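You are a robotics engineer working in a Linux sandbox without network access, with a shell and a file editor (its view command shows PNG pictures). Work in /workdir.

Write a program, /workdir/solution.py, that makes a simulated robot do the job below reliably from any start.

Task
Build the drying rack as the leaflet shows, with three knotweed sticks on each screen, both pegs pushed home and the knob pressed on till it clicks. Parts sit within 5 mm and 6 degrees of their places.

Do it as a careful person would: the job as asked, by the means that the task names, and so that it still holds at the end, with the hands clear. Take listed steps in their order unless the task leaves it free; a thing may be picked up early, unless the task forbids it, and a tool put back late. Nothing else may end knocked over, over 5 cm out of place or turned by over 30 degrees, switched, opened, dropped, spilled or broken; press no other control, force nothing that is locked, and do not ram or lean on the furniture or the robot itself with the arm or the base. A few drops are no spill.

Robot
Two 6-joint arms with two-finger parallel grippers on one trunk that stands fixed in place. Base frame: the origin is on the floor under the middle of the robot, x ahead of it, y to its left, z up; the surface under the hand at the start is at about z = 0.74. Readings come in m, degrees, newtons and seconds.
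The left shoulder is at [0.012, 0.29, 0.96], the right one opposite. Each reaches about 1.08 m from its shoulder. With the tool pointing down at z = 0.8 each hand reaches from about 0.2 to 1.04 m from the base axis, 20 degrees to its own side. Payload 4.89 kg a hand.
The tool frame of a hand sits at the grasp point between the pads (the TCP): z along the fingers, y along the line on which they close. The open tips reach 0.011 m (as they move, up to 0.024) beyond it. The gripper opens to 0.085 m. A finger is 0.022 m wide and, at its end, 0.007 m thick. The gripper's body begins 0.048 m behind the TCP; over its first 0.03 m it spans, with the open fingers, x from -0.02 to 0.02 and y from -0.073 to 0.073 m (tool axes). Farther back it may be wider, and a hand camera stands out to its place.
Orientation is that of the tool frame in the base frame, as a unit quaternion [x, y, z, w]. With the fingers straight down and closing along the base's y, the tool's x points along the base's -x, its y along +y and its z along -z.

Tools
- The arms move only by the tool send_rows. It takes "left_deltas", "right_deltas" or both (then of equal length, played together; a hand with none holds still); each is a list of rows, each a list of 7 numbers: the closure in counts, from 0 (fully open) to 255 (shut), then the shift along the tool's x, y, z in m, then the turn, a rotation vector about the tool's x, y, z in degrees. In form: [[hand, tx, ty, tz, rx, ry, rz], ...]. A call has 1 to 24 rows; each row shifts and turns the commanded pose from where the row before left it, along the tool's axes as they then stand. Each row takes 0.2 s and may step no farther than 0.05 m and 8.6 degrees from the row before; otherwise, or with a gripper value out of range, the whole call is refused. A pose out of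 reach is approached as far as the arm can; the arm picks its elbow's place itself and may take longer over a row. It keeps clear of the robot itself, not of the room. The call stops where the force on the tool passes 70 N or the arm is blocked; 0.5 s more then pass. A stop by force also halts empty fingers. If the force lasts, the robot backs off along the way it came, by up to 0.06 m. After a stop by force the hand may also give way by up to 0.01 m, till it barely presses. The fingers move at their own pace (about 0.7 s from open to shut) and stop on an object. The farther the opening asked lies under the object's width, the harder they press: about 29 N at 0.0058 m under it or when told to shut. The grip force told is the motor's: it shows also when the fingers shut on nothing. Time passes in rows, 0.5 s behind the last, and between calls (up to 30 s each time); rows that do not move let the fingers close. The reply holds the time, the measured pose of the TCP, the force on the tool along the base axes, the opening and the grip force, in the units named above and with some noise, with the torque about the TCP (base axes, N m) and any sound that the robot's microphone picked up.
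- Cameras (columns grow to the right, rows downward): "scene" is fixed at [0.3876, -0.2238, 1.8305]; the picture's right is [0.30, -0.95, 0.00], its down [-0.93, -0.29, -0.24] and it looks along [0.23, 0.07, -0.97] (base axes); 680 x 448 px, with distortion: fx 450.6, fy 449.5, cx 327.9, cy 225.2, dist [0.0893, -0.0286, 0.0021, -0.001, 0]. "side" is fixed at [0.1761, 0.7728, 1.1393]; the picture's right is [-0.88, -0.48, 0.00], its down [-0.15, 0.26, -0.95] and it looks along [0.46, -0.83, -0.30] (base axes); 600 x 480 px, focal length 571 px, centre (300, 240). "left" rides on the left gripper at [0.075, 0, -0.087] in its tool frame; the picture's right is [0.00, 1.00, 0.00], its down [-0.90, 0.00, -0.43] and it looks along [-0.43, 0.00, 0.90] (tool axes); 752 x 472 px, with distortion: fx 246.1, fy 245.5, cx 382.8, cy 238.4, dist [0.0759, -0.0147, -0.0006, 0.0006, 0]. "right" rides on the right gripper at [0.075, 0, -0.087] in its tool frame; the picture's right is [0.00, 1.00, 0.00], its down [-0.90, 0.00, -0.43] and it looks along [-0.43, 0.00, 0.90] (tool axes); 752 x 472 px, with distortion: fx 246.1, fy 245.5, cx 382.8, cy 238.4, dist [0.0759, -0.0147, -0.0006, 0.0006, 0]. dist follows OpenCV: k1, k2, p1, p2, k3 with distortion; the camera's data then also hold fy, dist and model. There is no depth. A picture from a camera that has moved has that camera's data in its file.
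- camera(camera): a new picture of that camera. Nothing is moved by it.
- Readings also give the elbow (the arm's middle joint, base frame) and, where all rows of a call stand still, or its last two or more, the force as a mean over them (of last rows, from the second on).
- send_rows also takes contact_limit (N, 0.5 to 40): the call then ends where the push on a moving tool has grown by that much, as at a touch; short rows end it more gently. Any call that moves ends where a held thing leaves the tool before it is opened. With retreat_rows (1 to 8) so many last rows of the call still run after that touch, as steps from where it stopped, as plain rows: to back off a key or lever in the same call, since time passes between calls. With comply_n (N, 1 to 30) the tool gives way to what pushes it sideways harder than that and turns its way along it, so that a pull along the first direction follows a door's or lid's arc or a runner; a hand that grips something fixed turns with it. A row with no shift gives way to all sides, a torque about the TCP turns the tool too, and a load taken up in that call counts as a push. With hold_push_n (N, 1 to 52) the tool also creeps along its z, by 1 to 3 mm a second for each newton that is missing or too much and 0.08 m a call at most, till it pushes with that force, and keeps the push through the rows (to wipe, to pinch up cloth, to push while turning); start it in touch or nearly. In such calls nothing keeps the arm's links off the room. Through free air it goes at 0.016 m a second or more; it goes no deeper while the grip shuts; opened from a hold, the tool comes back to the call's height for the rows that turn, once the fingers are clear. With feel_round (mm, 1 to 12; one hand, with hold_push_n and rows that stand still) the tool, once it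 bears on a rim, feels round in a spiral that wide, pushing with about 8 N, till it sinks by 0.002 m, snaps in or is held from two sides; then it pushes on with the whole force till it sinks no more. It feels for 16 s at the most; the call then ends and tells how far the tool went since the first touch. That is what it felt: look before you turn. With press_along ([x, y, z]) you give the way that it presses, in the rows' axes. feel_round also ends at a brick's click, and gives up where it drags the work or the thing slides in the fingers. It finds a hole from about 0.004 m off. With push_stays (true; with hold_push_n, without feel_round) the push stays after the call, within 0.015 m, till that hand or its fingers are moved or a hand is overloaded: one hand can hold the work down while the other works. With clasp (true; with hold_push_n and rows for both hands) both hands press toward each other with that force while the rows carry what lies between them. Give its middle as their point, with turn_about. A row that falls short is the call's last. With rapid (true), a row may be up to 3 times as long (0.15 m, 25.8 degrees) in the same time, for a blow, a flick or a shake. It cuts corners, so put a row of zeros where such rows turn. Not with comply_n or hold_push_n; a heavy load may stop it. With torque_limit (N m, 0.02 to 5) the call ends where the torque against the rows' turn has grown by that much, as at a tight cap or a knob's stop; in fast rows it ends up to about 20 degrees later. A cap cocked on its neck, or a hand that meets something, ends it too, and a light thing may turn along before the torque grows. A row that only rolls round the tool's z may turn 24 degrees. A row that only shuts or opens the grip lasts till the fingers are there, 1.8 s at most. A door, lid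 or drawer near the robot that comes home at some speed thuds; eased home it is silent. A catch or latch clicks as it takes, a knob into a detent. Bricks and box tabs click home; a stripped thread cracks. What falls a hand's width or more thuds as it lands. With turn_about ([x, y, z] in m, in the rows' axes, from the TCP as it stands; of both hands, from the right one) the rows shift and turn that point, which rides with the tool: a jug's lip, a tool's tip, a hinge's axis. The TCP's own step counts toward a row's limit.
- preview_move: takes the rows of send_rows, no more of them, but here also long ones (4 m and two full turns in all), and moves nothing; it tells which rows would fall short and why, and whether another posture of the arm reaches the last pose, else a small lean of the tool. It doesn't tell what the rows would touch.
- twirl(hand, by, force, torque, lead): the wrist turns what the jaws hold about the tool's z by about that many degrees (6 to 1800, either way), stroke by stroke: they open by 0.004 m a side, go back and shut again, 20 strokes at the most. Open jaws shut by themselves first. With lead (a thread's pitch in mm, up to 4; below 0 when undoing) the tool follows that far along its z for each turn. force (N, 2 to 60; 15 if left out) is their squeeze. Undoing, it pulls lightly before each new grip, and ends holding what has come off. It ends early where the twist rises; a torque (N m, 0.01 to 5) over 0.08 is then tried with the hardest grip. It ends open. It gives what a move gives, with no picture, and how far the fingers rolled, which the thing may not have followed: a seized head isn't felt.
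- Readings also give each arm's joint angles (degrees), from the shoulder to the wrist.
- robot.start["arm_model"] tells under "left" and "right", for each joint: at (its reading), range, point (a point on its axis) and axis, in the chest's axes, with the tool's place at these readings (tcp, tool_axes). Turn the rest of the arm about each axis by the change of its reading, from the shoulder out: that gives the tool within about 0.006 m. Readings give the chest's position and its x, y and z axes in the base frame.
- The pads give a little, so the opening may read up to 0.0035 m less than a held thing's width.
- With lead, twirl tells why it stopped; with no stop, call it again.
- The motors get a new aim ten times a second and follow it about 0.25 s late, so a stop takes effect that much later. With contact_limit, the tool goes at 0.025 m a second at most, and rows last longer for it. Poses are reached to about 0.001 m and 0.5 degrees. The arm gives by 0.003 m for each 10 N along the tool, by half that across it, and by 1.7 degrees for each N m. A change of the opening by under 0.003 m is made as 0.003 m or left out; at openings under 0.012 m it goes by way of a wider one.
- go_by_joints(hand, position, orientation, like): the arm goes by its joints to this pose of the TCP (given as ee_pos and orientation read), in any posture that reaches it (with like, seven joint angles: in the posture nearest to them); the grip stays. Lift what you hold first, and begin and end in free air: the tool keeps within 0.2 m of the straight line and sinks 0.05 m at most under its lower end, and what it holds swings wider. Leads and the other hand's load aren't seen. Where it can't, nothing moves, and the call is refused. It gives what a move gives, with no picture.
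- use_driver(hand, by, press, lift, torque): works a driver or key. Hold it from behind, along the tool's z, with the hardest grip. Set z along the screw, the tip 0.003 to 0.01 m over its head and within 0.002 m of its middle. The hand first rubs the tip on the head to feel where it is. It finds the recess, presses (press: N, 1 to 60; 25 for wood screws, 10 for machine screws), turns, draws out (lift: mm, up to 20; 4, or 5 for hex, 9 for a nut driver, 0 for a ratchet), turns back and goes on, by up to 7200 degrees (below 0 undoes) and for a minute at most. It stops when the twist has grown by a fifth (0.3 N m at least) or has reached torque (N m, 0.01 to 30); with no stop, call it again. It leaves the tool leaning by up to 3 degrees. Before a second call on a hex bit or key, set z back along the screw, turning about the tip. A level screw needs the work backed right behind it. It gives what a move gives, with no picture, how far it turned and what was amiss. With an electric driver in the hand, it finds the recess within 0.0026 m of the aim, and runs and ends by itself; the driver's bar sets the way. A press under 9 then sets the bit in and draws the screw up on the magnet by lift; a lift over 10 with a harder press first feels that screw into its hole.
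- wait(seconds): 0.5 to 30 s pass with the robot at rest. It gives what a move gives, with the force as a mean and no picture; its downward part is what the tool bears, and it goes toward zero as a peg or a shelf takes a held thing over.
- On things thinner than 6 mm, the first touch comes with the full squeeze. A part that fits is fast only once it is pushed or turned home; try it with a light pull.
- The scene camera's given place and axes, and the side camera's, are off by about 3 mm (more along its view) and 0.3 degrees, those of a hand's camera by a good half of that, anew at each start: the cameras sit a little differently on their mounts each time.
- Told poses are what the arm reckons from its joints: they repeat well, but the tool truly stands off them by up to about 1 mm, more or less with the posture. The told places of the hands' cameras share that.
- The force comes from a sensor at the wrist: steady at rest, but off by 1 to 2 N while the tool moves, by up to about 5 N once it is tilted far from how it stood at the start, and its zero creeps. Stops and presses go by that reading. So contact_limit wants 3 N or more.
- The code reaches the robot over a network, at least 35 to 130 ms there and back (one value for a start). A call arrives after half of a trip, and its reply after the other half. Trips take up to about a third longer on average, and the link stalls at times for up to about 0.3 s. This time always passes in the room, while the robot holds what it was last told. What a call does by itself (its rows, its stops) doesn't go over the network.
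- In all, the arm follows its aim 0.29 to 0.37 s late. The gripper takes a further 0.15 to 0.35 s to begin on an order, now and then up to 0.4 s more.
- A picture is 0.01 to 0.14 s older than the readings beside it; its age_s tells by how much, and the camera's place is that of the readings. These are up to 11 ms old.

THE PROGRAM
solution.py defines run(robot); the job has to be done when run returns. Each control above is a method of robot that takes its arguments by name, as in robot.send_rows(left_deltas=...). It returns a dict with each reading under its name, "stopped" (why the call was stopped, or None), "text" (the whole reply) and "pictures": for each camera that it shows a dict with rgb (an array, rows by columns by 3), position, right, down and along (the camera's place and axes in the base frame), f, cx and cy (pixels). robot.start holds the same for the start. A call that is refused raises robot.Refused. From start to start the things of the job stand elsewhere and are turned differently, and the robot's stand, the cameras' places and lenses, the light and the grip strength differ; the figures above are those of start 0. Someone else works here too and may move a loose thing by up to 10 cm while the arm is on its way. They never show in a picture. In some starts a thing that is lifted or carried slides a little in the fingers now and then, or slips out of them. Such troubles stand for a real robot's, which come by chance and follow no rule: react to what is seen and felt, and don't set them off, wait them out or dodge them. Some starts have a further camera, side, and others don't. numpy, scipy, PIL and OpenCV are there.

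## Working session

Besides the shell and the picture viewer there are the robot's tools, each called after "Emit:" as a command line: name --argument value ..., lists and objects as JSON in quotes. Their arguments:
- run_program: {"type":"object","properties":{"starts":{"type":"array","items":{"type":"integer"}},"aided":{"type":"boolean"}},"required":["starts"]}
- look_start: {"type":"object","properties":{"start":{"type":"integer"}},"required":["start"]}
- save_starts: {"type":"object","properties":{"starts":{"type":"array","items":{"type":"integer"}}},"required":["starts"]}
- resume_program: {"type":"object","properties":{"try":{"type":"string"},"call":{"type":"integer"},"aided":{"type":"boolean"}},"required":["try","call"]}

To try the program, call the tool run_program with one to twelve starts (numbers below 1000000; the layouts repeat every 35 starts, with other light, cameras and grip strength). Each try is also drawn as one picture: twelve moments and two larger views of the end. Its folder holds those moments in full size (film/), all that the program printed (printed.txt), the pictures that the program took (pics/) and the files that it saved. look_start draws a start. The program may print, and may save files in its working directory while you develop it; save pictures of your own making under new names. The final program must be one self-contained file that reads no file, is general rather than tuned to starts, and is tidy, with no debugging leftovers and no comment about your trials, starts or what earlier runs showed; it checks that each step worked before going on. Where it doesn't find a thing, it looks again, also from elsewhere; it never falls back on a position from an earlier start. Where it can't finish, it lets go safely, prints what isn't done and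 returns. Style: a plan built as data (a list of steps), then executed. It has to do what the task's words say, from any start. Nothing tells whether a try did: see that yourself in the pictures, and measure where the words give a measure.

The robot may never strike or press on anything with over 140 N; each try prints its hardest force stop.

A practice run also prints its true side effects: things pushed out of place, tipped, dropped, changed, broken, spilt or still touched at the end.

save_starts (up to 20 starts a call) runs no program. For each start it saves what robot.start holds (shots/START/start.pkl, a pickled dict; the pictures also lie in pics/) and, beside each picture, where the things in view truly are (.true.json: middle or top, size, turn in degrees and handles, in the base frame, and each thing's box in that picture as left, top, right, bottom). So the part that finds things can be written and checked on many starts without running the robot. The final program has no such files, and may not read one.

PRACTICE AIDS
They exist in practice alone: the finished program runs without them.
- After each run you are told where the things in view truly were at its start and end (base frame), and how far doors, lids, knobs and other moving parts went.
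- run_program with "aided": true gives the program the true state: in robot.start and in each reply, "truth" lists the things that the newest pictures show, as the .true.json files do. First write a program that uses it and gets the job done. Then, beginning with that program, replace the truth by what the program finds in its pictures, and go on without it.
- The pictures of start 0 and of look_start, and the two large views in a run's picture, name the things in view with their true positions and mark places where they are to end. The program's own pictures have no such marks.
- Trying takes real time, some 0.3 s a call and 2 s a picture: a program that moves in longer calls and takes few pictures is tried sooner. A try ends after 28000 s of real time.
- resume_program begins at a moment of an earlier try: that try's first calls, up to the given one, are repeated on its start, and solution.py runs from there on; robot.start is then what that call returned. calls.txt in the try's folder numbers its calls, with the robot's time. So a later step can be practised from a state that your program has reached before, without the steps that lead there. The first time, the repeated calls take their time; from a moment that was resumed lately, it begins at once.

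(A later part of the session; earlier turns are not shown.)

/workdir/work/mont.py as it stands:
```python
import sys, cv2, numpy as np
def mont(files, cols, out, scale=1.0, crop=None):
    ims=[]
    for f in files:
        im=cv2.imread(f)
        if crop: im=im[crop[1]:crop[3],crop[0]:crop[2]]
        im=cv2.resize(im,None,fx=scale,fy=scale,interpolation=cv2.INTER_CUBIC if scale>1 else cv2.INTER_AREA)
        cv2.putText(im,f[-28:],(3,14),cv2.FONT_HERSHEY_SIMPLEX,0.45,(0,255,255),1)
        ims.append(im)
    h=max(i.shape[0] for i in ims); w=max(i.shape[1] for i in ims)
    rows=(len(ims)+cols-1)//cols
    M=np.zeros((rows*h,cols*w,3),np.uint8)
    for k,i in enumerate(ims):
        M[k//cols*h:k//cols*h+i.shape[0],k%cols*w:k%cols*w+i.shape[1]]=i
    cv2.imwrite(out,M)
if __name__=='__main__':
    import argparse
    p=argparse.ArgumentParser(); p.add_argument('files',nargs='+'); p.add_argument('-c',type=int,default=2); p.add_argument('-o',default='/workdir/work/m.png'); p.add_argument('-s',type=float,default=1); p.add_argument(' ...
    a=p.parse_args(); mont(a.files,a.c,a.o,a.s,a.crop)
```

View /workdir/work/a.png

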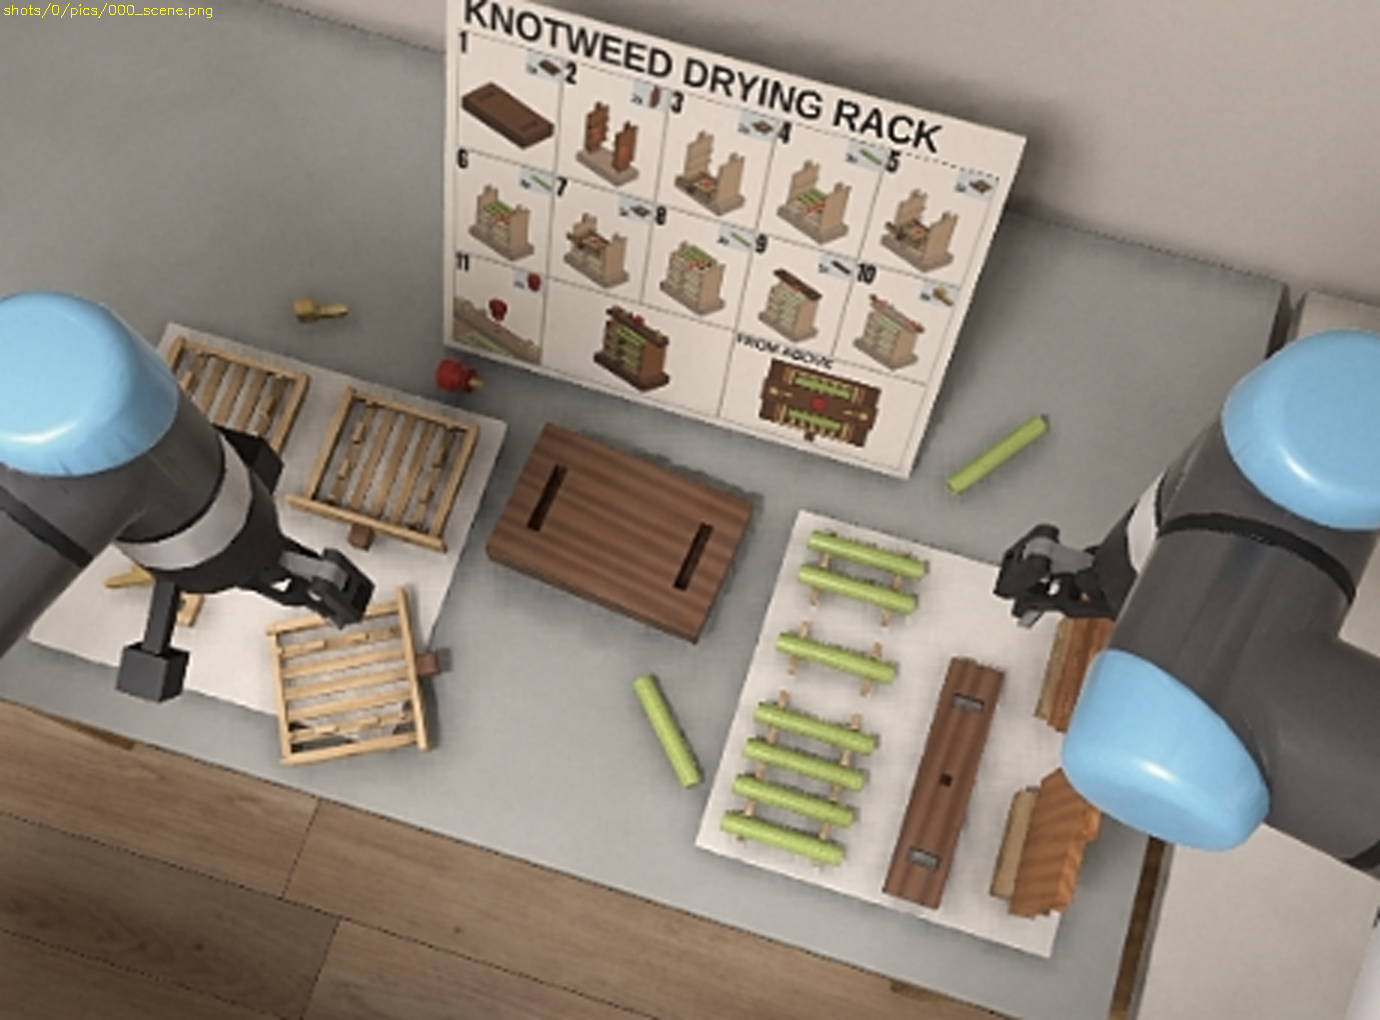

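View /workdir/work/b.png

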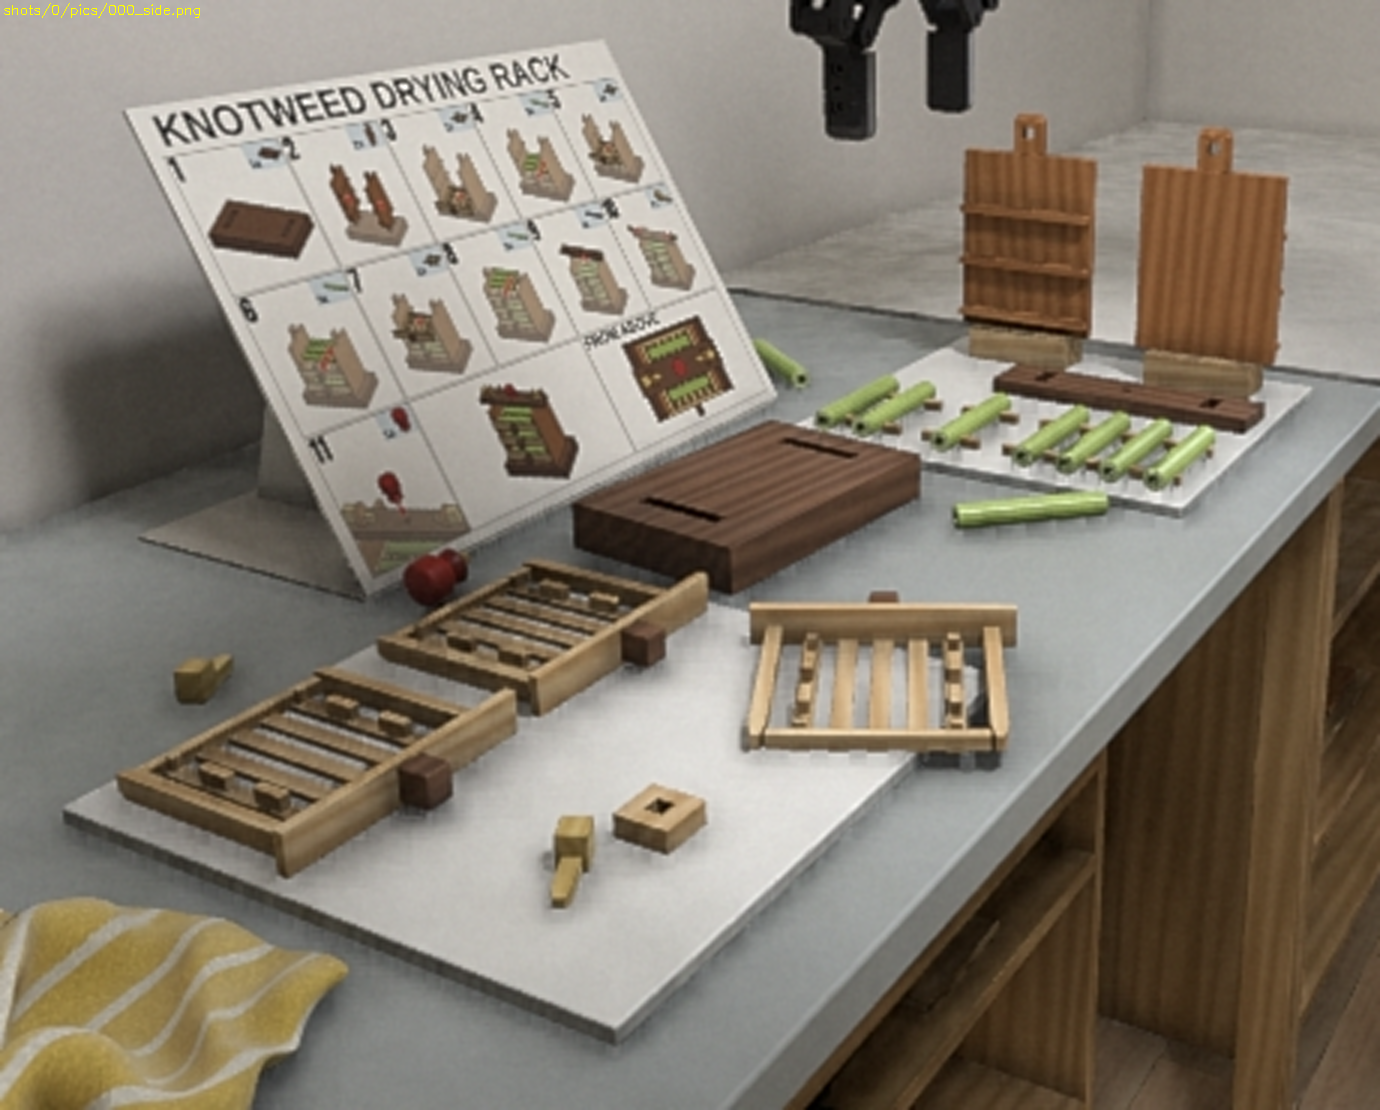

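View /workdir/work/c.png

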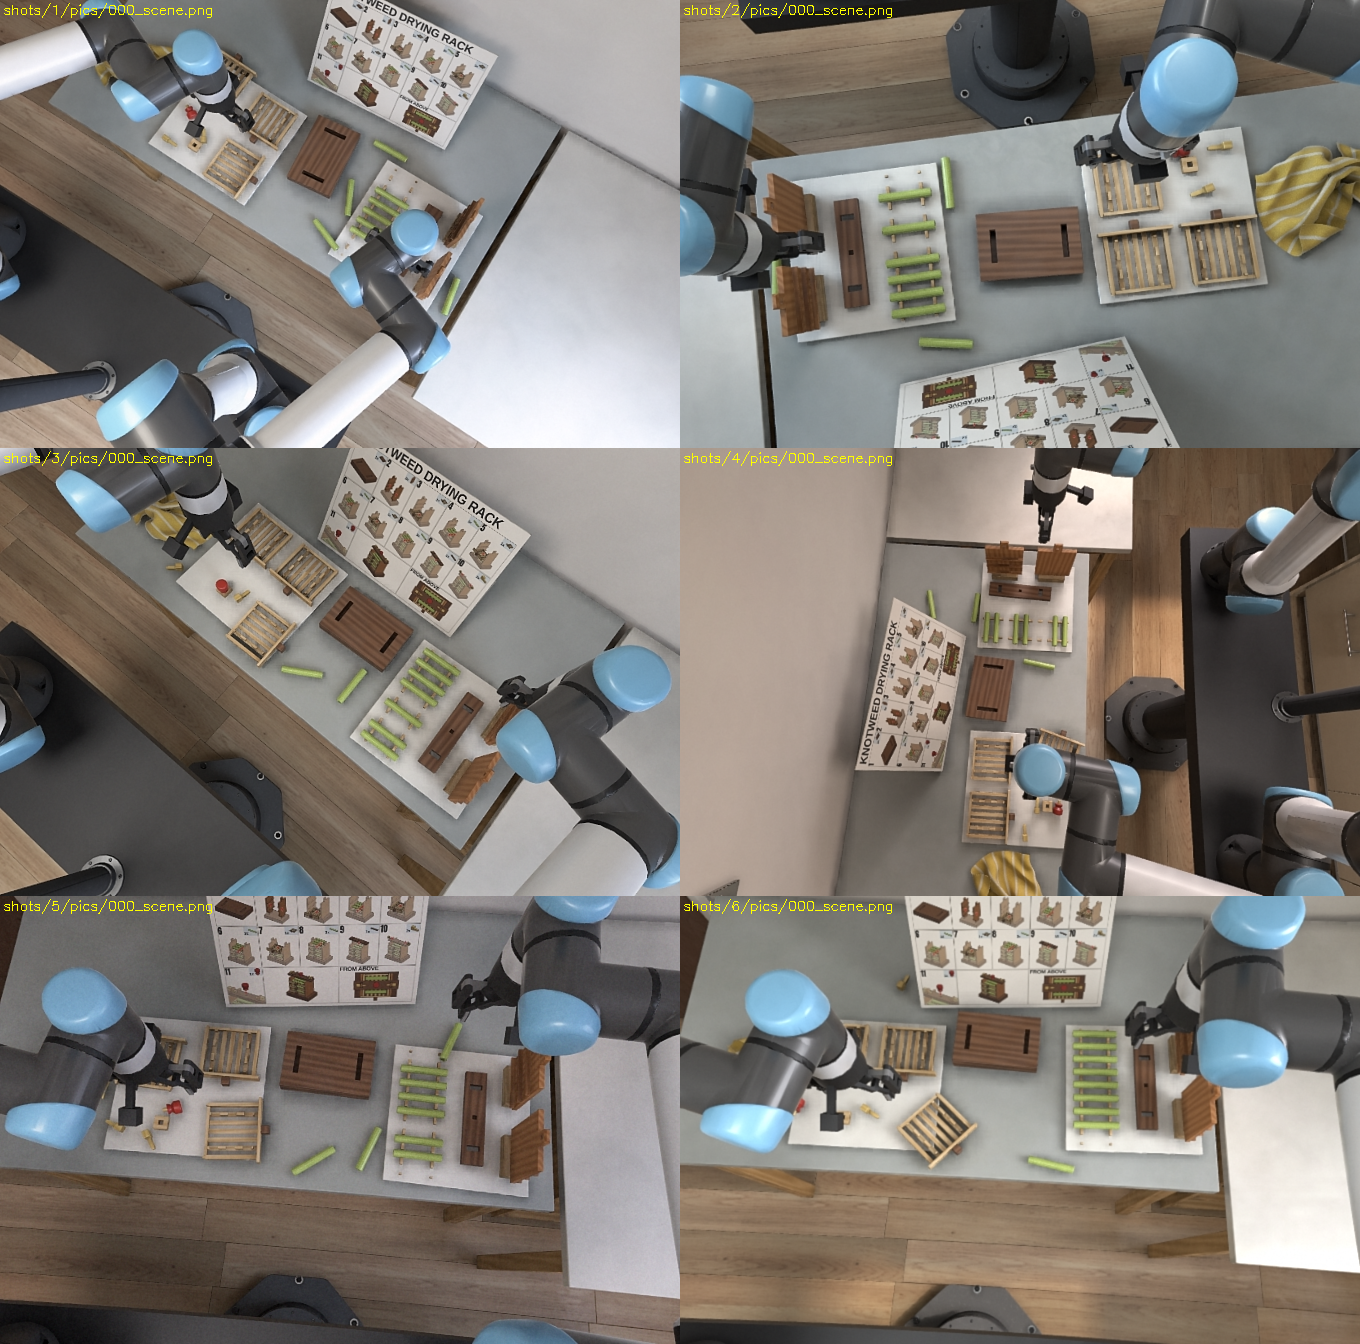

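```bash
cd /workdir; cat > work/tab.py <<'E'
import json,glob,pickle
for s in range(35):
    T={}
    for c in ['scene','left','right','side']:
        try: d=json.load(open(f'shots/{s}/pics/000_{c}.true.json'))
        except: continue
        for t in d['things']:
            T[(t['name'],tuple(t['centre']))]=t
    st=pickle.load(open(f'shots/{s}/start.pkl','rb'))
    print('==',s,'chest',st['chest position'],st['chest axes'][0],list(st['pictures']),'sh',st['arm_model']['left']['point'][0], st['pictures']['scene']['rgb'].shape, st['pictures']['left']['rgb'].shape,round(st['pictures']['left']['f']))
    names={}
    for (n,c),t in T.items(): names.setdefault(n,[]).append(t)
    for n,l in names.items():
        if 'stick' in n:
            l2=[t for t in l if t['tilt']<3 or t['tilt']>8]
            print('  ',n[-6:],len(l),'loose',[(*t['centre'],t['yaw'],t['tilt']) for t in l2])
        else: print('  ',n[-6:],[(*t['centre'],t['yaw'],t['tilt']) for t in l], set(tuple(t['size']) for t in l) if s<3 else '')
E
python3 work/tab.py | head -130
```

```text
== 0 chest [-0.0, -0.0, 0.9599] [1.0, 0.0, 0.0] ['scene', 'right', 'left', 'side'] sh [0.06, 0.42, 0.0] (448, 680, 3) (472, 752, 3) 246
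   k base [(0.741, -0.054, 0.756, -96.0, 0)] {(0.19, 0.124, 0.032)}
   k side [(0.585, -0.444, 0.848, -90.0, 0), (0.735, -0.436, 0.848, 90.0, 0)] {(0.018, 0.11, 0.197)}
   p rail [(0.619, -0.366, 0.755, 179.0, 0)] {(0.2, 0.044, 0.012)}
    stick 9 loose [(0.905, -0.336, 0.748, -36.0, 0), (0.592, -0.142, 0.748, 43.0, 0)]
   screen [(0.556, 0.111, 0.76, 28.0, 0), (0.73, 0.15, 0.76, -90.0, 0), (0.73, 0.303, 0.76, -90.0, 0)] {(0.138, 0.134, 0.022)}
== 1 chest [0.0001, -0.0, 0.96] [1.0, 0.0004, 0.0] ['scene', 'right', 'left', 'side'] sh [0.06, 0.42, 0.0] (448, 680, 3) (472, 752, 3) 246
   k base [(0.673, -0.144, 0.756, 6.0, 0)] {(0.19, 0.124, 0.032)}
   k side [(0.535, -0.544, 0.848, -90.0, 0), (0.685, -0.536, 0.848, 90.0, 0)] {(0.018, 0.11, 0.197)}
   p rail [(0.61, -0.465, 0.755, 0.0, 0)] {(0.2, 0.044, 0.012)}
    stick 9 loose [(0.533, -0.612, 0.748, -170.0, 0), (0.498, -0.261, 0.753, -112.0, 12), (0.784, -0.284, 0.748, 91.0, 0), (0.616, -0.26, 0.748, 26.0, 0)]
   screen [(0.52, 0.034, 0.76, -1.0, 0), (0.671, 0.038, 0.76, -91.0, 0), (0.725, 0.204, 0.76, 88.0, 0)] {(0.138, 0.134, 0.022)}
== 2 chest [-0.0001, -0.0, 0.9599] [1.0, 0.0004, 0.0] ['scene', 'right', 'left', 'side'] sh [0.06, 0.42, 0.0] (448, 680, 3) (472, 752, 3) 246
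   k base [(0.639, -0.087, 0.756, -93.0, 0)] {(0.19, 0.124, 0.032)}
   k side [(0.535, -0.494, 0.848, -90.0, 0), (0.685, -0.486, 0.848, 90.0, 0)] {(0.018, 0.11, 0.197)}
   p rail [(0.61, -0.415, 0.755, 0.0, 0)] {(0.2, 0.044, 0.012)}
    stick 9 loose [(0.621, -0.555, 0.748, 175.0, 0), (0.502, -0.224, 0.748, 179.0, 0), (0.798, -0.263, 0.748, 80.0, 0)]
   screen [(0.541, 0.111, 0.76, -91.0, 0), (0.688, 0.109, 0.76, -91.0, 0), (0.689, 0.262, 0.76, -91.0, 0)] {(0.138, 0.134, 0.022)}
== 3 chest [-0.0, 0.0002, 0.9599] [1.0, 0.0, 0.0] ['scene', 'right', 'left', 'side'] sh [0.06, 0.42, 0.0] (448, 680, 3) (472, 752, 3) 246
   k base [(0.674, -0.069, 0.756, 92.0, 0)] 
   k side [(0.529, -0.453, 0.848, -88.0, 0), (0.678, -0.441, 0.848, 92.0, 0)] 
   p rail [(0.601, -0.372, 0.755, 2.0, 0)] 
    stick 9 loose [(0.543, -0.131, 0.748, 1.0, 0), (0.495, -0.018, 0.748, 120.0, 0)]
   screen [(0.505, 0.115, 0.76, 1.0, 0), (0.686, 0.139, 0.76, -92.0, 0), (0.691, 0.292, 0.76, -92.0, 0)] 
== 4 chest [0.0001, 0.0, 0.96] [1.0, 0.0004, 0.0] ['scene', 'right', 'left', 'side'] sh [0.06, 0.42, 0.0] (448, 680, 3) (472, 752, 3) 246
   k base [(0.757, -0.01, 0.756, -94.0, 0)] 
   k side [(0.585, -0.394, 0.848, -90.0, 0), (0.735, -0.386, 0.848, 90.0, 0)] 
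   p rail [(0.683, -0.333, 0.755, 177.0, 0)] 
    stick 9 loose [(0.612, -0.096, 0.748, 171.0, 0), (0.823, -0.271, 0.748, -94.0, 0), (0.966, -0.272, 0.748, -76.0, 0)]
   screen [(0.548, 0.169, 0.76, -17.0, 0), (0.73, 0.2, 0.76, -90.0, 0), (0.73, 0.353, 0.76, -90.0, 0)] 
== 5 chest [-0.0, -0.0001, 0.96] [1.0, 0.0004, 0.0] ['scene', 'right', 'left', 'side'] sh [0.06, 0.42, 0.0] (448, 680, 3) (472, 752, 3) 246
   k base [(0.677, -0.062, 0.756, 87.0, 0)] 
   k side [(0.508, -0.448, 0.848, -92.0, 0), (0.658, -0.446, 0.848, 88.0, 0)] 
   p rail [(0.586, -0.372, 0.755, -2.0, 0)] 
    stick 9 loose [(0.47, -0.048, 0.748, -54.0, 0), (0.504, -0.16, 0.748, 158.0, 0), (0.753, -0.321, 0.755, -21.0, 56)]
   screen [(0.518, 0.113, 0.76, 5.0, 0), (0.68, 0.15, 0.76, -90.0, 0), (0.662, 0.318, 0.76, 87.0, 0)] 
== 6 chest [0.0002, -0.0001, 0.96] [1.0, 0.0004, 0.0] ['scene', 'right', 'left', 'side'] sh [0.06, 0.42, 0.0] (448, 680, 3) (472, 752, 3) 246
   k base [(0.771, -0.05, 0.756, -92.0, 0)] 
   k side [(0.61, -0.464, 0.848, -88.0, 0), (0.759, -0.452, 0.848, 92.0, 0)] 
   p rail [(0.683, -0.383, 0.755, 2.0, 0)] 
    stick 9 loose [(0.495, -0.182, 0.748, 80.0, 0)]
   screen [(0.553, 0.063, 0.759, -41.0, 6), (0.73, 0.15, 0.76, -90.0, 0), (0.73, 0.303, 0.76, -90.0, 0)] 
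== 7 chest [-0.0002, -0.0001, 0.96] [1.0, 0.0004, 0.0] ['scene', 'right', 'left', 'side'] sh [0.06, 0.42, 0.0] (448, 680, 3) (472, 752, 3) 246
   k base [(0.654, -0.18, 0.756, -21.0, 0)] 
   k side [(0.535, -0.544, 0.848, -90.0, 0), (0.685, -0.536, 0.848, 90.0, 0)] 
   p rail [(0.567, -0.465, 0.755, 179.0, 0)] 
    stick 9 loose [(0.839, -0.423, 0.748, 145.0, 0)]
   screen [(0.525, 0.053, 0.76, -91.0, 0), (0.699, 0.004, 0.76, -171.0, 0), (0.675, 0.203, 0.76, -91.0, 0)] 
== 8 chest [0.0, -0.0001, 0.96] [1.0, 0.0004, 0.0] ['scene', 'right', 'left', 'side'] sh [0.06, 0.42, 0.0] (448, 680, 3) (472, 752, 3) 246
   k base [(0.753, -0.044, 0.756, 172.0, 0)] 
   k side [(0.635, -0.394, 0.848, -90.0, 0), (0.785, -0.386, 0.848, 90.0, 0)] 
   p rail [(0.66, -0.331, 0.755, 173.0, 0)] 
    stick 9 loose [(0.744, 0.078, 0.748, 159.0, 0), (0.898, -0.29, 0.748, 106.0, 0)]
   screen [(0.633, 0.2, 0.76, -90.0, 0), (0.78, 0.2, 0.76, -90.0, 0), (0.78, 0.353, 0.76, -90.0, 0)] 
== 9 chest [0.0001, 0.0, 0.96] [1.0, 0.0004, 0.0] ['scene', 'right', 'left', 'side'] sh [0.06, 0.42, 0.0] (448, 680, 3) (472, 752, 3) 246
   k base [(0.696, -0.01, 0.756, -98.0, 0)] 
   k side [(0.585, -0.394, 0.848, -90.0, 0), (0.735, -0.386, 0.848, 90.0, 0)] 
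   p rail [(0.66, -0.315, 0.755, 0.0, 0)] 
    stick 9 loose [(0.857, -0.26, 0.748, 91.0, 23), (0.807, -0.069, 0.748, 104.0, 0)]
   screen [(0.594, 0.195, 0.76, -87.0, 0), (0.741, 0.203, 0.76, -87.0, 0), (0.783, 0.368, 0.76, 5.0, 0)] 
== 10 chest [-0.0001, 0.0001, 0.9599] [1.0, 0.0, 0.0] ['scene', 'right', 'left', 'side'] sh [0.06, 0.42, 0.0] (448, 680, 3) (472, 752, 3) 246
   k base [(0.673, 0.004, 0.756, -94.0, 0)] 
   k side [(0.49, -0.408, 0.848, -89.0, 0), (0.64, -0.398, 0.848, 91.0, 0)] 
   p rail [(0.564, -0.328, 0.755, 1.0, 0)] 
    stick 9 loose [(0.397, -0.319, 0.748, 93.0, 0), (0.531, -0.094, 0.748, 156.0, 0), (0.755, -0.321, 0.753, -148.0, 9)]
   screen [(0.462, 0.107, 0.759, -88.0, 6), (0.63, 0.2, 0.76, -90.0, 0), (0.63, 0.353, 0.76, -90.0, 0)] 
== 11 chest [-0.0001, 0.0, 0.9601] [1.0, 0.0004, 0.0] ['scene', 'right', 'left', 'side'] sh [0.06, 0.42, 0.0] (448, 680, 3) (472, 752, 3) 246
   k base [(0.685, -0.16, 0.756, -90.0, 0)] 
   k side [(0.525, -0.561, 0.848, -92.0, 0), (0.675, -0.557, 0.848, 88.0, 0)] 
   p rail [(0.602, -0.484, 0.755, -2.0, 0)] 
    stick 9 loose [(0.464, -0.1, 0.748, 5.0, 0), (0.565, -0.241, 0.748, 63.0, 0), (0.801, -0.407, 0.748, 106.0, 37)]
   screen [(0.555, 0.039, 0.76, -89.0, 0), (0.702, 0.043, 0.76, -89.0, 0), (0.698, 0.196, 0.76, -89.0, 0)] 
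== 12 chest [-0.0, 0.0, 0.9602] [1.0, 0.0, 0.0] ['scene', 'right', 'left', 'side'] sh [0.06, 0.42, 0.0] (448, 680, 3) (472, 752, 3) 246
   k base [(0.816, -0.065, 0.756, -86.0, 0)] 
   k side [(0.613, -0.456, 0.848, -89.0, 0), (0.763, -0.445, 0.848, 91.0, 0)] 
   p rail [(0.687, -0.375, 0.755, 1.0, 0)] 
    stick 9 loose [(0.578, -0.02, 0.748, -158.0, 0), (0.652, -0.132, 0.748, 127.0, 0), (0.888, -0.343, 0.748, 87.0, 62)]
   screen [(0.624, 0.111, 0.76, -76.0, 0), (0.818, 0.124, 0.76, 179.0, 0), (0.78, 0.303, 0.76, -90.0, 0)] 
== 13 chest [-0.0, 0.0001, 0.96] [1.0, 0.0, 0.0] ['scene', 'right', 'left', 'side'] sh [0.06, 0.42, 0.0] (448, 680, 3) (472, 752, 3) 246
   k base [(0.664, -0.036, 0.756, 26.0, 0)] 
   k side [(0.539, -0.41, 0.848, -90.0, 0), (0.689, -0.401, 0.848, 90.0, 0)] 
   p rail [(0.614, -0.331, 0.755, 0.0, 0)] 
    stick 9 loose []
   screen [(0.533, 0.2, 0.76, -90.0, 0), (0.727, 0.172, 0.76, 1.0, 0), (0.71, 0.35, 0.76, -70.0, 0)] 
== 14 chest [-0.0001, 0.0001, 0.9599] [1.0, 0.0, 0.0] ['scene', 'right', 'left', 'side'] sh [0.06, 0.42, 0.0] (448, 680, 3) (472, 752, 3) 246
   k base [(0.819, -0.027, 0.756, -87.0, 0)] 
   k side [(0.625, -0.41, 0.848, -86.0, 0), (0.774, -0.391, 0.848, 94.0, 0)] 
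   p rail [(0.694, -0.326, 0.755, 4.0, 0)] 
    stick 9 loose [(0.635, -0.121, 0.748, 175.0, 0), (0.718, -0.085, 0.748, 100.0, 0), (0.912, -0.327, 0.748, 51.0, 141)]
   screen [(0.593, 0.034, 0.751, 17.0, 0), (0.805, 0.207, 0.76, -89.0, 0), (0.804, 0.36, 0.76, -89.0, 0)] 
== 15 chest [-0.0001, 0.0, 0.96] [1.0, 0.0, 0.0] ['scene', 'right', 'left', 'side'] sh [0.06, 0.42, 0.0] (448, 680, 3) (472, 752, 3) 246
   k base [(0.521, -0.15, 0.756, -98.0, 0)] 
   k side [(0.371, -0.552, 0.848, -93.0, 0), (0.521, -0.551, 0.848, 87.0, 0)] 
   p rail [(0.45, -0.476, 0.755, -3.0, 0)] 
    stick 9 loose [(0.269, -0.237, 0.748, 88.0, 0), (0.345, -0.135, 0.748, -116.0, 0), (0.667, -0.44, 0.748, 133.0, 0), (0.621, -0.188, 0.748, -87.0, 0)]
   screen [(0.342, 0.02, 0.76, -12.0, 0), (0.53, 0.05, 0.76, -90.0, 0), (0.53, 0.203, 0.76, -90.0, 0)] 
== 16 chest [0.0, 0.0001, 0.9599] [1.0, 0.0, 0.0] ['scene', 'right', 'left', 'side'] sh [0.06, 0.42, 0.0] (448, 680, 3) (472, 752, 3) 246
   k base [(0.756, -0.099, 0.756, 6.0, 0)] 
   k side [(0.635, -0.444, 0.848, -90.0, 0), (0.785, -0.436, 0.848, 90.0, 0)] 
   p rail [(0.71, -0.365, 0.755, 0.0, 0)] 
    stick 9 loose [(0.534, -0.151, 0.748, -85.0, 0), (0.898, -0.293, 0.748, -87.0, 0)]
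   screen [(0.593, 0.137, 0.76, -172.0, 0), (0.774, 0.141, 0.76, -89.0, 0), (0.866, 0.307, 0.759, -83.0, 6)] 
== 17 chest [0.0001, -0.0, 0.96] [1.0, 0.0004, 0.0] ['scene', 'right', 'left', 'side'] sh [0.06, 0.42, 0.0] (448, 680, 3) (472, 752, 3) 246
   k base [(0.782, -0.145, 0.756, -87.0, 0)] 
   k side [(0.635, -0.544, 0.848, -90.0, 0), (0.785, -0.536, 0.848, 90.0, 0)] 
   p rail [(0.71, -0.465, 0.755, 0.0, 0)] 
    stick 9 loose [(0.633, -0.268, 0.748, 177.0, 0), (0.879, -0.146, 0.748, 87.0, 0), (0.866, -0.409, 0.756, 3.0, 10)]
   screen [(0.626, 0.058, 0.76, -91.0, 0), (0.773, 0.055, 0.76, -91.0, 0), (0.865, 0.209, 0.759, -93.0, 7)] 
== 18 chest [0.0001, -0.0002, 0.9601] [1.0, 0.0004, 0.0] ['scene', 'right', 'left', 'side'] sh [0.06, 0.42, 0.0] (448, 680, 3) (472, 752, 3) 246
   k base [(0.718, -0.16, 0.756, 24.0, 0)] 
   k side [(0.585, -0.544, 0.848, -90.0, 0), (0.735, -0.536, 0.848, 90.0, 0)] 
   p rail [(0.66, -0.465, 0.755, 0.0, 0)] 
    stick 9 loose [(0.495, -0.298, 0.748, -90.0, 0), (0.903, -0.439, 0.748, 144.0, 0)]
   screen [(0.576, 0.04, 0.76, -92.0, 0), (0.723, 0.035, 0.76, -92.0, 0), (0.728, 0.188, 0.76, -92.0, 0)] 
== 19 chest [0.0, 0.0, 0.96] [1.0, 0.0004, 0.0] ['scene', 'right', 'left', 'side'] sh [0.06, 0.42, 0.0] (448, 680, 3) (472, 752, 3) 246
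   k base [(0.764, -0.214, 0.756, -91.0, 0)] 
   k side [(0.585, -0.594, 0.848, -90.0, 0), (0.735, -0.586, 0.848, 90.0, 0)] 
   p rail [(0.66, -0.515, 0.755, 0.0, 0)] 
    stick 9 loose [(0.479, -0.38, 0.748, -88.0, 0), (0.617, -0.284, 0.748, 19.0, 0)]
   screen [(0.547, 0.011, 0.76, -166.0, 0), (0.719, 0.006, 0.76, -89.0, 0), (0.717, 0.159, 0.76, -89.0, 0)] 
== 20 chest [-0.0, 0.0, 0.96] [1.0, 0.0, 0.0] ['scene', 'right', 'left', 'side'] sh [0.06, 0.42, 0.0] (448, 680, 3) (472, 752, 3) 246
   k base [(0.674, -0.158, 0.756, -100.0, 0)] 
   k side [(0.528, -0.548, 0.848, -91.0, 0), (0.678, -0.542, 0.848, 89.0, 0)] 
   p rail [(0.605, -0.47, 0.755, -1.0, 0)] 
    stick 9 loose [(0.432, -0.194, 0.748, -100.0, 0), (0.569, -0.23, 0.748, -87.0, 0), (0.494, -0.105, 0.748, -74.0, 0), (0.778, -0.423, 0.754, 155.0, 136)]
   screen [(0.537, 0.049, 0.76, -90.0, 0), (0.684, 0.05, 0.76, -90.0, 0), (0.683, 0.203, 0.76, -90.0, 0)] 
== 21 chest [-0.0001, -0.0001, 0.9598] [1.0, 0.0004, 0.0] ['scene', 'right', 'left', 'side'] sh [0.06, 0.42, 0.0] (448, 680, 3) (472, 752, 3) 246
   k base [(0.717, -0.177, 0.756, 177.0, 0)] 
   k side [(0.585, -0.544, 0.848, -90.0, 0), (0.735, -0.536, 0.848, 90.0, 0)] 
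   p rail [(0.702, -0.454, 0.755, 178.0, 0)] Exception ignored on flushing sys.stdout:
BrokenPipeError: [Errno 32] Broken pipe
```

```bash
cd /workdir; python3 work/tab.py | tail -n +131 | grep -v -e '^==.*XX' | sed -e 's/ chest.*//' ; python3 work/mont.py $(for i in 7 8 9 10 11 12; do echo shots/$i/pics/000_scene.png; done) -c 2 -o work/c.png
```

```text
    stick 9 loose [(0.69, -0.605, 0.748, 6.0, 0), (0.832, -0.322, 0.748, 90.0, 0)]
   screen [(0.585, 0.029, 0.76, -94.0, 0), (0.738, -0.005, 0.76, -89.0, 0), (0.798, 0.173, 0.76, 174.0, 0)] 
== 22
   k base [(0.664, -0.088, 0.756, -14.0, 0)] 
   k side [(0.526, -0.496, 0.848, -91.0, 0), (0.676, -0.49, 0.848, 89.0, 0)] 
   p rail [(0.602, -0.418, 0.755, -1.0, 0)] 
    stick 9 loose [(0.475, -0.048, 0.748, 144.0, 0), (0.5, -0.213, 0.748, 19.0, 0), (0.798, -0.316, 0.748, -86.0, 0)]
   screen [(0.506, 0.103, 0.76, 26.0, 0), (0.686, 0.081, 0.76, 88.0, 0), (0.68, 0.253, 0.76, -90.0, 0)] 
== 23
   k base [(0.686, -0.097, 0.756, -89.0, 0)] 
   k side [(0.535, -0.494, 0.848, -90.0, 0), (0.685, -0.486, 0.848, 90.0, 0)] 
   p rail [(0.61, -0.415, 0.755, 0.0, 0)] 
    stick 9 loose [(0.581, -0.581, 0.748, 129.0, 0), (0.537, -0.211, 0.748, 8.0, 0), (0.781, -0.202, 0.748, 91.0, 0)]
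   screen [(0.546, 0.098, 0.76, -87.0, 0), (0.693, 0.106, 0.76, -87.0, 0), (0.685, 0.259, 0.76, -87.0, 0)] 
== 24
   k base [(0.731, -0.156, 0.756, -88.0, 0)] 
   k side [(0.585, -0.544, 0.848, -90.0, 0), (0.735, -0.536, 0.848, 90.0, 0)] 
   p rail [(0.66, -0.465, 0.755, 0.0, 0)] 
    stick 9 loose [(0.49, -0.296, 0.748, 92.0, 0), (0.598, -0.23, 0.748, -96.0, 0), (0.832, -0.397, 0.748, -101.0, 0)]
   screen [(0.562, 0.008, 0.76, 109.0, 0), (0.734, 0.045, 0.76, -90.0, 0), (0.769, 0.203, 0.76, 89.0, 0)] 
== 25
   k base [(0.734, -0.097, 0.756, -3.0, 0)] 
   k side [(0.585, -0.494, 0.848, -90.0, 0), (0.735, -0.486, 0.848, 90.0, 0)] 
   p rail [(0.66, -0.415, 0.755, 0.0, 0)] 
    stick 9 loose [(0.601, -0.195, 0.748, 0.0, 0), (0.863, -0.358, 0.748, 90.0, 20)]
   screen [(0.552, 0.112, 0.76, -81.0, 0), (0.726, 0.081, 0.76, 9.0, 0), (0.73, 0.253, 0.76, -90.0, 0)] 
== 26
   k base [(0.591, -0.21, 0.756, -93.0, 0)] 
   k side [(0.416, -0.603, 0.848, -90.0, 0), (0.566, -0.596, 0.848, 90.0, 0)] 
   p rail [(0.492, -0.524, 0.755, 0.0, 0)] 
    stick 9 loose [(0.351, -0.159, 0.748, 56.0, 0), (0.416, -0.319, 0.748, 3.0, 0), (0.458, -0.284, 0.748, -179.0, 0), (0.704, -0.449, 0.748, 87.0, 0)]
   screen [(0.403, -0.007, 0.76, -75.0, 0), (0.58, 0.0, 0.76, -90.0, 0), (0.58, 0.153, 0.76, -90.0, 0)] 
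== 27
   k base [(0.755, -0.105, 0.756, -92.0, 0)] 
   k side [(0.578, -0.501, 0.848, -90.0, 0), (0.728, -0.494, 0.848, 90.0, 0)] 
   p rail [(0.653, -0.422, 0.755, 0.0, 0)] 
    stick 9 loose [(0.832, -0.276, 0.748, 87.0, 0), (0.703, -0.258, 0.757, -174.0, 0), (0.62, -0.182, 0.748, -149.0, 0)]
   screen [(0.572, 0.046, 0.76, 13.0, 0), (0.736, 0.102, 0.76, -90.0, 0), (0.735, 0.255, 0.76, -90.0, 0)] 
== 28
   k base [(0.635, -0.11, 0.756, -90.0, 0)] 
   k side [(0.485, -0.494, 0.848, -90.0, 0), (0.635, -0.486, 0.848, 90.0, 0)] 
   p rail [(0.519, -0.429, 0.755, 2.0, 0)] 
    stick 9 loose [(0.635, -0.56, 0.748, -19.0, 0), (0.727, -0.294, 0.748, -99.0, 0), (0.508, -0.205, 0.748, 16.0, 0)]
   screen [(0.45, 0.033, 0.76, 69.0, 0), (0.67, 0.076, 0.76, -3.0, 0), (0.626, 0.235, 0.76, -91.0, 0)] 
== 29
   k base [(0.685, -0.11, 0.756, -90.0, 0)] 
   k side [(0.52, -0.505, 0.848, -92.0, 0), (0.67, -0.502, 0.848, 88.0, 0)] 
   p rail [(0.597, -0.428, 0.755, -2.0, 0)] 
    stick 9 loose [(0.546, -0.187, 0.748, -43.0, 0), (0.802, -0.1, 0.748, -86.0, 0), (0.496, -0.105, 0.748, 11.0, 0)]
   screen [(0.509, 0.078, 0.76, 76.0, 0), (0.684, 0.11, 0.76, -89.0, 0), (0.682, 0.263, 0.76, -89.0, 0)] 
== 30
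   k base [(0.735, -0.06, 0.756, -90.0, 0)] 
   k side [(0.585, -0.444, 0.848, -90.0, 0), (0.735, -0.436, 0.848, 90.0, 0)] 
   p rail [(0.66, -0.365, 0.755, 0.0, 0)] 
    stick 9 loose [(0.554, -0.15, 0.753, -64.0, 35), (0.838, -0.15, 0.748, -91.0, 0), (0.863, -0.334, 0.748, -94.0, 0), (0.864, 0.018, 0.748, 87.0, 0)]
   screen [(0.553, 0.135, 0.76, 134.0, 0), (0.734, 0.148, 0.76, -90.0, 0), (0.735, 0.301, 0.76, -90.0, 0)] 
== 31
   k base [(0.635, -0.21, 0.756, -90.0, 0)] 
   k side [(0.485, -0.594, 0.848, -90.0, 0), (0.635, -0.586, 0.848, 90.0, 0)] 
   p rail [(0.56, -0.515, 0.755, 0.0, 0)] 
    stick 9 loose [(0.381, -0.274, 0.748, -78.0, 0), (0.726, -0.187, 0.748, 91.0, 0), (0.478, -0.292, 0.748, -167.0, 0), (0.749, -0.487, 0.748, 86.0, 67)]
   screen [(0.468, -0.007, 0.76, -108.0, 0), (0.636, -0.007, 0.76, -94.0, 0), (0.623, 0.157, 0.76, 172.0, 0)] 
== 32
   k base [(0.666, -0.107, 0.756, -94.0, 0)] 
   k side [(0.467, -0.507, 0.848, -93.0, 0), (0.618, -0.508, 0.848, 87.0, 0)] 
   p rail [(0.592, -0.43, 0.755, 2.0, 0)] 
    stick 9 loose [(0.368, -0.21, 0.748, 54.0, 38), (0.511, -0.187, 0.748, -32.0, 0)]
   screen [(0.5, 0.098, 0.76, -92.0, 0), (0.647, 0.093, 0.76, -92.0, 0), (0.652, 0.246, 0.76, -92.0, 0)] 
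== 33
   k base [(0.591, -0.164, 0.756, -120.0, 0)] 
   k side [(0.435, -0.544, 0.848, -90.0, 0), (0.585, -0.536, 0.848, 90.0, 0)] 
   p rail [(0.51, -0.465, 0.755, 0.0, 0)] 
    stick 9 loose [(0.341, -0.341, 0.748, -84.0, 0), (0.682, -0.399, 0.754, 5.0, 24)]
   screen [(0.438, 0.047, 0.76, -88.0, 0), (0.585, 0.053, 0.76, -88.0, 0), (0.579, 0.206, 0.76, -88.0, 0)] 
== 34
   k base [(0.635, -0.11, 0.756, -90.0, 0)] 
   k side [(0.498, -0.507, 0.848, -91.0, 0), (0.648, -0.502, 0.848, 89.0, 0)] 
   p rail [(0.574, -0.43, 0.755, -1.0, 0)] 
    stick 9 loose [(0.392, -0.459, 0.748, 86.0, 0), (0.503, -0.18, 0.748, 158.0, 0), (0.744, -0.055, 0.748, -91.0, 0), (0.734, -0.185, 0.748, -96.0, 0)]
   screen [(0.445, 0.097, 0.76, -17.0, 0), (0.63, 0.1, 0.76, -90.0, 0), (0.63, 0.253, 0.76, -90.0, 0)] 
```

View /workdir/work/c.png

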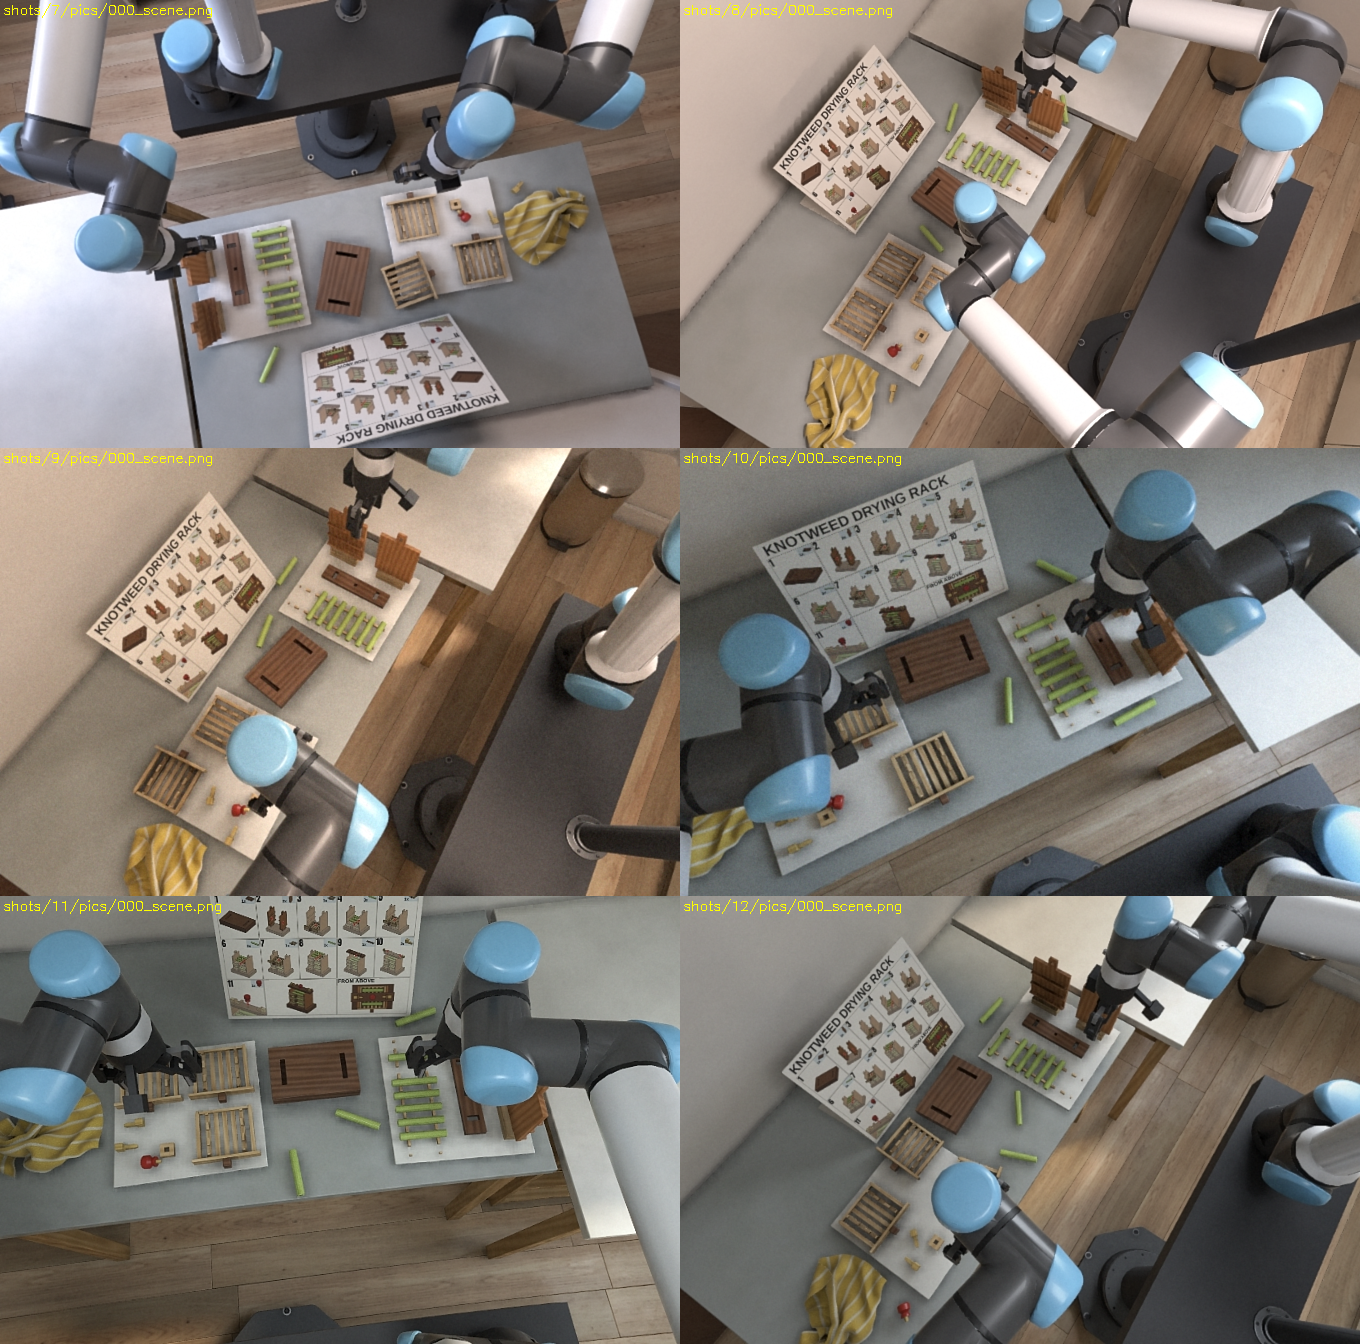

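```bash
cd /workdir; cat > work/cam.py <<'E'
import numpy as np, cv2, json
class Cam:
    def __init__(s,d,rgb=None):
        s.p=np.array(d['position'],float); R=np.array([d['right'],d['down'],d['along']],float)
        u,_,vt=np.linalg.svd(R); s.R=u@vt
        s.K=np.array([[d['f'],0,d['cx']],[0,d.get('fy',d['f']),d['cy']],[0,0,1.]])
        s.dist=np.array(d.get('dist',[0]*5),float); s.rgb=d.get('rgb',rgb)
    @staticmethod
    def load(f):
        f=f.replace('.png','').replace('.json','')
        return Cam(json.load(open(f+'.json')),cv2.imread(f+'.png')[:,:,::-1].copy())
    def proj(s,P):
        P=np.asarray(P,float); q=(P-s.p)@s.R.T
        x=q[...,0]/q[...,2]; y=q[...,1]/q[...,2]; r=x*x+y*y; k1,k2,p1,p2,k3=s.dist
        g=1+k1*r+k2*r*r+k3*r**3
        return np.stack([s.K[0,0]*(x*g+2*p1*x*y+p2*(r+2*x*x))+s.K[0,2], s.K[1,1]*(y*g+p1*(r+2*y*y)+2*p2*x*y)+s.K[1,2]],-1)
    def ray(s,uv):
        uv=np.asarray(uv,float); n=cv2.undistortPointsIter(uv.reshape(-1,1,2),s.K,s.dist,None,None,(3,50,1e-9)).reshape(-1,2)
        d=np.c_[n,np.ones(len(n))]@s.R; d/=np.linalg.norm(d,axis=1)[:,None]
        return d.reshape(uv.shape[:-1]+(3,))
    def onz(s,uv,z):
        d=s.ray(uv); return s.p+d*((z-s.p[2])/d[...,2])[...,None]
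def tri(obs):
    A=np.zeros((3,3)); b=np.zeros(3)
    for c,uv in obs:
        d=c.ray(uv); M=np.eye(3)-np.outer(d,d); A+=M; b+=M@c.p
    return np.linalg.solve(A,b)
E
cd work; python3 -c "
from cam import *
a=Cam.load('../shots/0/pics/000_scene');b=Cam.load('../shots/0/pics/000_side')
print(tri([(a,(248,115)),(b,(122,308))]),tri([(a,(403,159)),(b,(259,242))]),tri([(a,(442,46)),(b,(201,123))]))
print('knob',tri([(a,(252,125)),(b,(143,302))]),'peg',tri([(a,(203,103)),(b,(64,336))]))
print(b.onz((191,390),0.755),b.onz((220,380),0.76))
"

```

```text
[0.86228057 0.14735337 0.74204137] [ 0.86498375 -0.27497886  0.74054829] [ 1.01217357 -0.27200158  1.00297675]
knob [0.83534474 0.12526138 0.75016521] peg [0.85647411 0.26891885 0.74583319]
[0.58654406 0.30369612 0.755     ] [0.56413209 0.27470187 0.76      ]
```

```bash
cd /workdir; cat > work/mo.py <<'E'
import numpy as np, time, os, sys
from scipy.spatial.transform import Rotation as Rot
DOWN=np.array([[-1.,0,0],[0,1,0],[0,0,-1]])
def Rz(d): return Rot.from_euler('z',d,degrees=True).as_matrix()
def Ry(d): return Rot.from_euler('y',d,degrees=True).as_matrix()
def Rx(d): return Rot.from_euler('x',d,degrees=True).as_matrix()
CAMP=np.array([0.075,0,-0.087])
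CAMR=np.array([[0,1,0],[-0.903,0,-0.429],[-0.429,0,0.903]]).T
def look_pose(eye,target,down):
    a=np.array(target,float)-eye; a/=np.linalg.norm(a)
    d=np.array(down,float); d-=a*(a@d); d/=np.linalg.norm(d); r=np.cross(d,a)
    R=np.array([r,d,a]).T@CAMR.T
    u,_,vt=np.linalg.svd(R); R=u@vt
    return np.array(eye)-R@CAMP,R
class Bot:
    def __init__(s,robot):
        s.r=robot; s.last=robot.start; s.grip={'left':0,'right':0}
    def pose(s,h):
        return np.array(s.last[h+'_ee_pos']),Rot.from_quat(s.last[h+'_orientation']).as_matrix()
    def rows(s,h,way,step=0.045,turn=8.0):
        p,R=s.pose(h); rows=[]
        for q,Q in way:
            q=np.array(q,float)
            rv=Rot.from_matrix(R.T@Q).as_rotvec()
            n=max(1,int(np.ceil(max(np.linalg.norm(q-p)/step,np.degrees(np.linalg.norm(rv))/turn))))
            d=(q-p)/n
            for i in range(n):
                rows.append([s.grip[h],*map(float,R.T@d),*map(float,np.degrees(rv)/n)])
                R=R@Rot.from_rotvec(rv/n).as_matrix()
            p=q
        return rows
    def go(s,h,*way,step=0.045,turn=8.0,**kw):
        rows=s.rows(h,way,step,turn)
        for i in range(0,len(rows),24):
            s.last=s.r.send_rows(**{h+'_deltas':rows[i:i+24]},**kw)
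            if s.last['stopped']: print('STOP',s.last['stopped']); break
        p,R=s.pose(h)
        print(h,'t',s.last['time_s'],'at',p,'err',np.round((p-way[-1][0])*1000,1),round(np.degrees(Rot.from_matrix(R.T@way[-1][1]).magnitude()),2),'F',s.last[h+'_force'],'M',s.last[h+'_moment'],'w',s.last[h+'_grip_width'],s.last[h+'_joint angles'],'pics',list(s.last.get('pictures',{})))
        return s.last
    def hand(s,h,c):
        s.grip[h]=c
        s.last=s.r.send_rows(**{h+'_deltas':[[c,0,0,0,0,0,0]]})
        print(h,'grip',c,s.last[h+'_grip_width'],s.last[h+'_finger_force'],s.last['time_s'],s.last[h+'_force'])
        return s.last
    def pic(s,c):
        r=s.r.camera(camera=c); return r['pictures'][c]
E
cat > solution.py <<'E'
import sys,os
print(os.getcwd(), __file__ if '__file__' in globals() else None, sys.version)
sys.path.insert(0,'/workdir/work')
try:
    from mo import *
except Exception as e:
    print('import fail',e)
def run(robot):
    print([a for a in dir(robot) if not a.startswith('_')])
    b=Bot(robot)
    r=b.go('right',([0.6,-0.5,1.1],DOWN))
    print(r['text']); print(r.keys())
    r=robot.camera(camera='right'); print(r['text']); print(r.keys())
    print(robot.preview_move(right_deltas=[[0,-0.8,0,0,0,0,0]]))
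    n=np.array([-0.866,0,0.5]); up=np.array([0.5,0,0.866]); o=np.array([0.863,0.147,0.741])
    for v in (0.21,0.10):
      for u in (0.08,0.21,0.34)[::1 if v>0.15 else -1]:
        t=o+up*v+np.array([0,-u,0])
        eye=t+n*0.16+up*0.04
        b.go('left',look_pose(eye,eye-n,up))
        b.pic('left')
E
```

```text
(no output)
```

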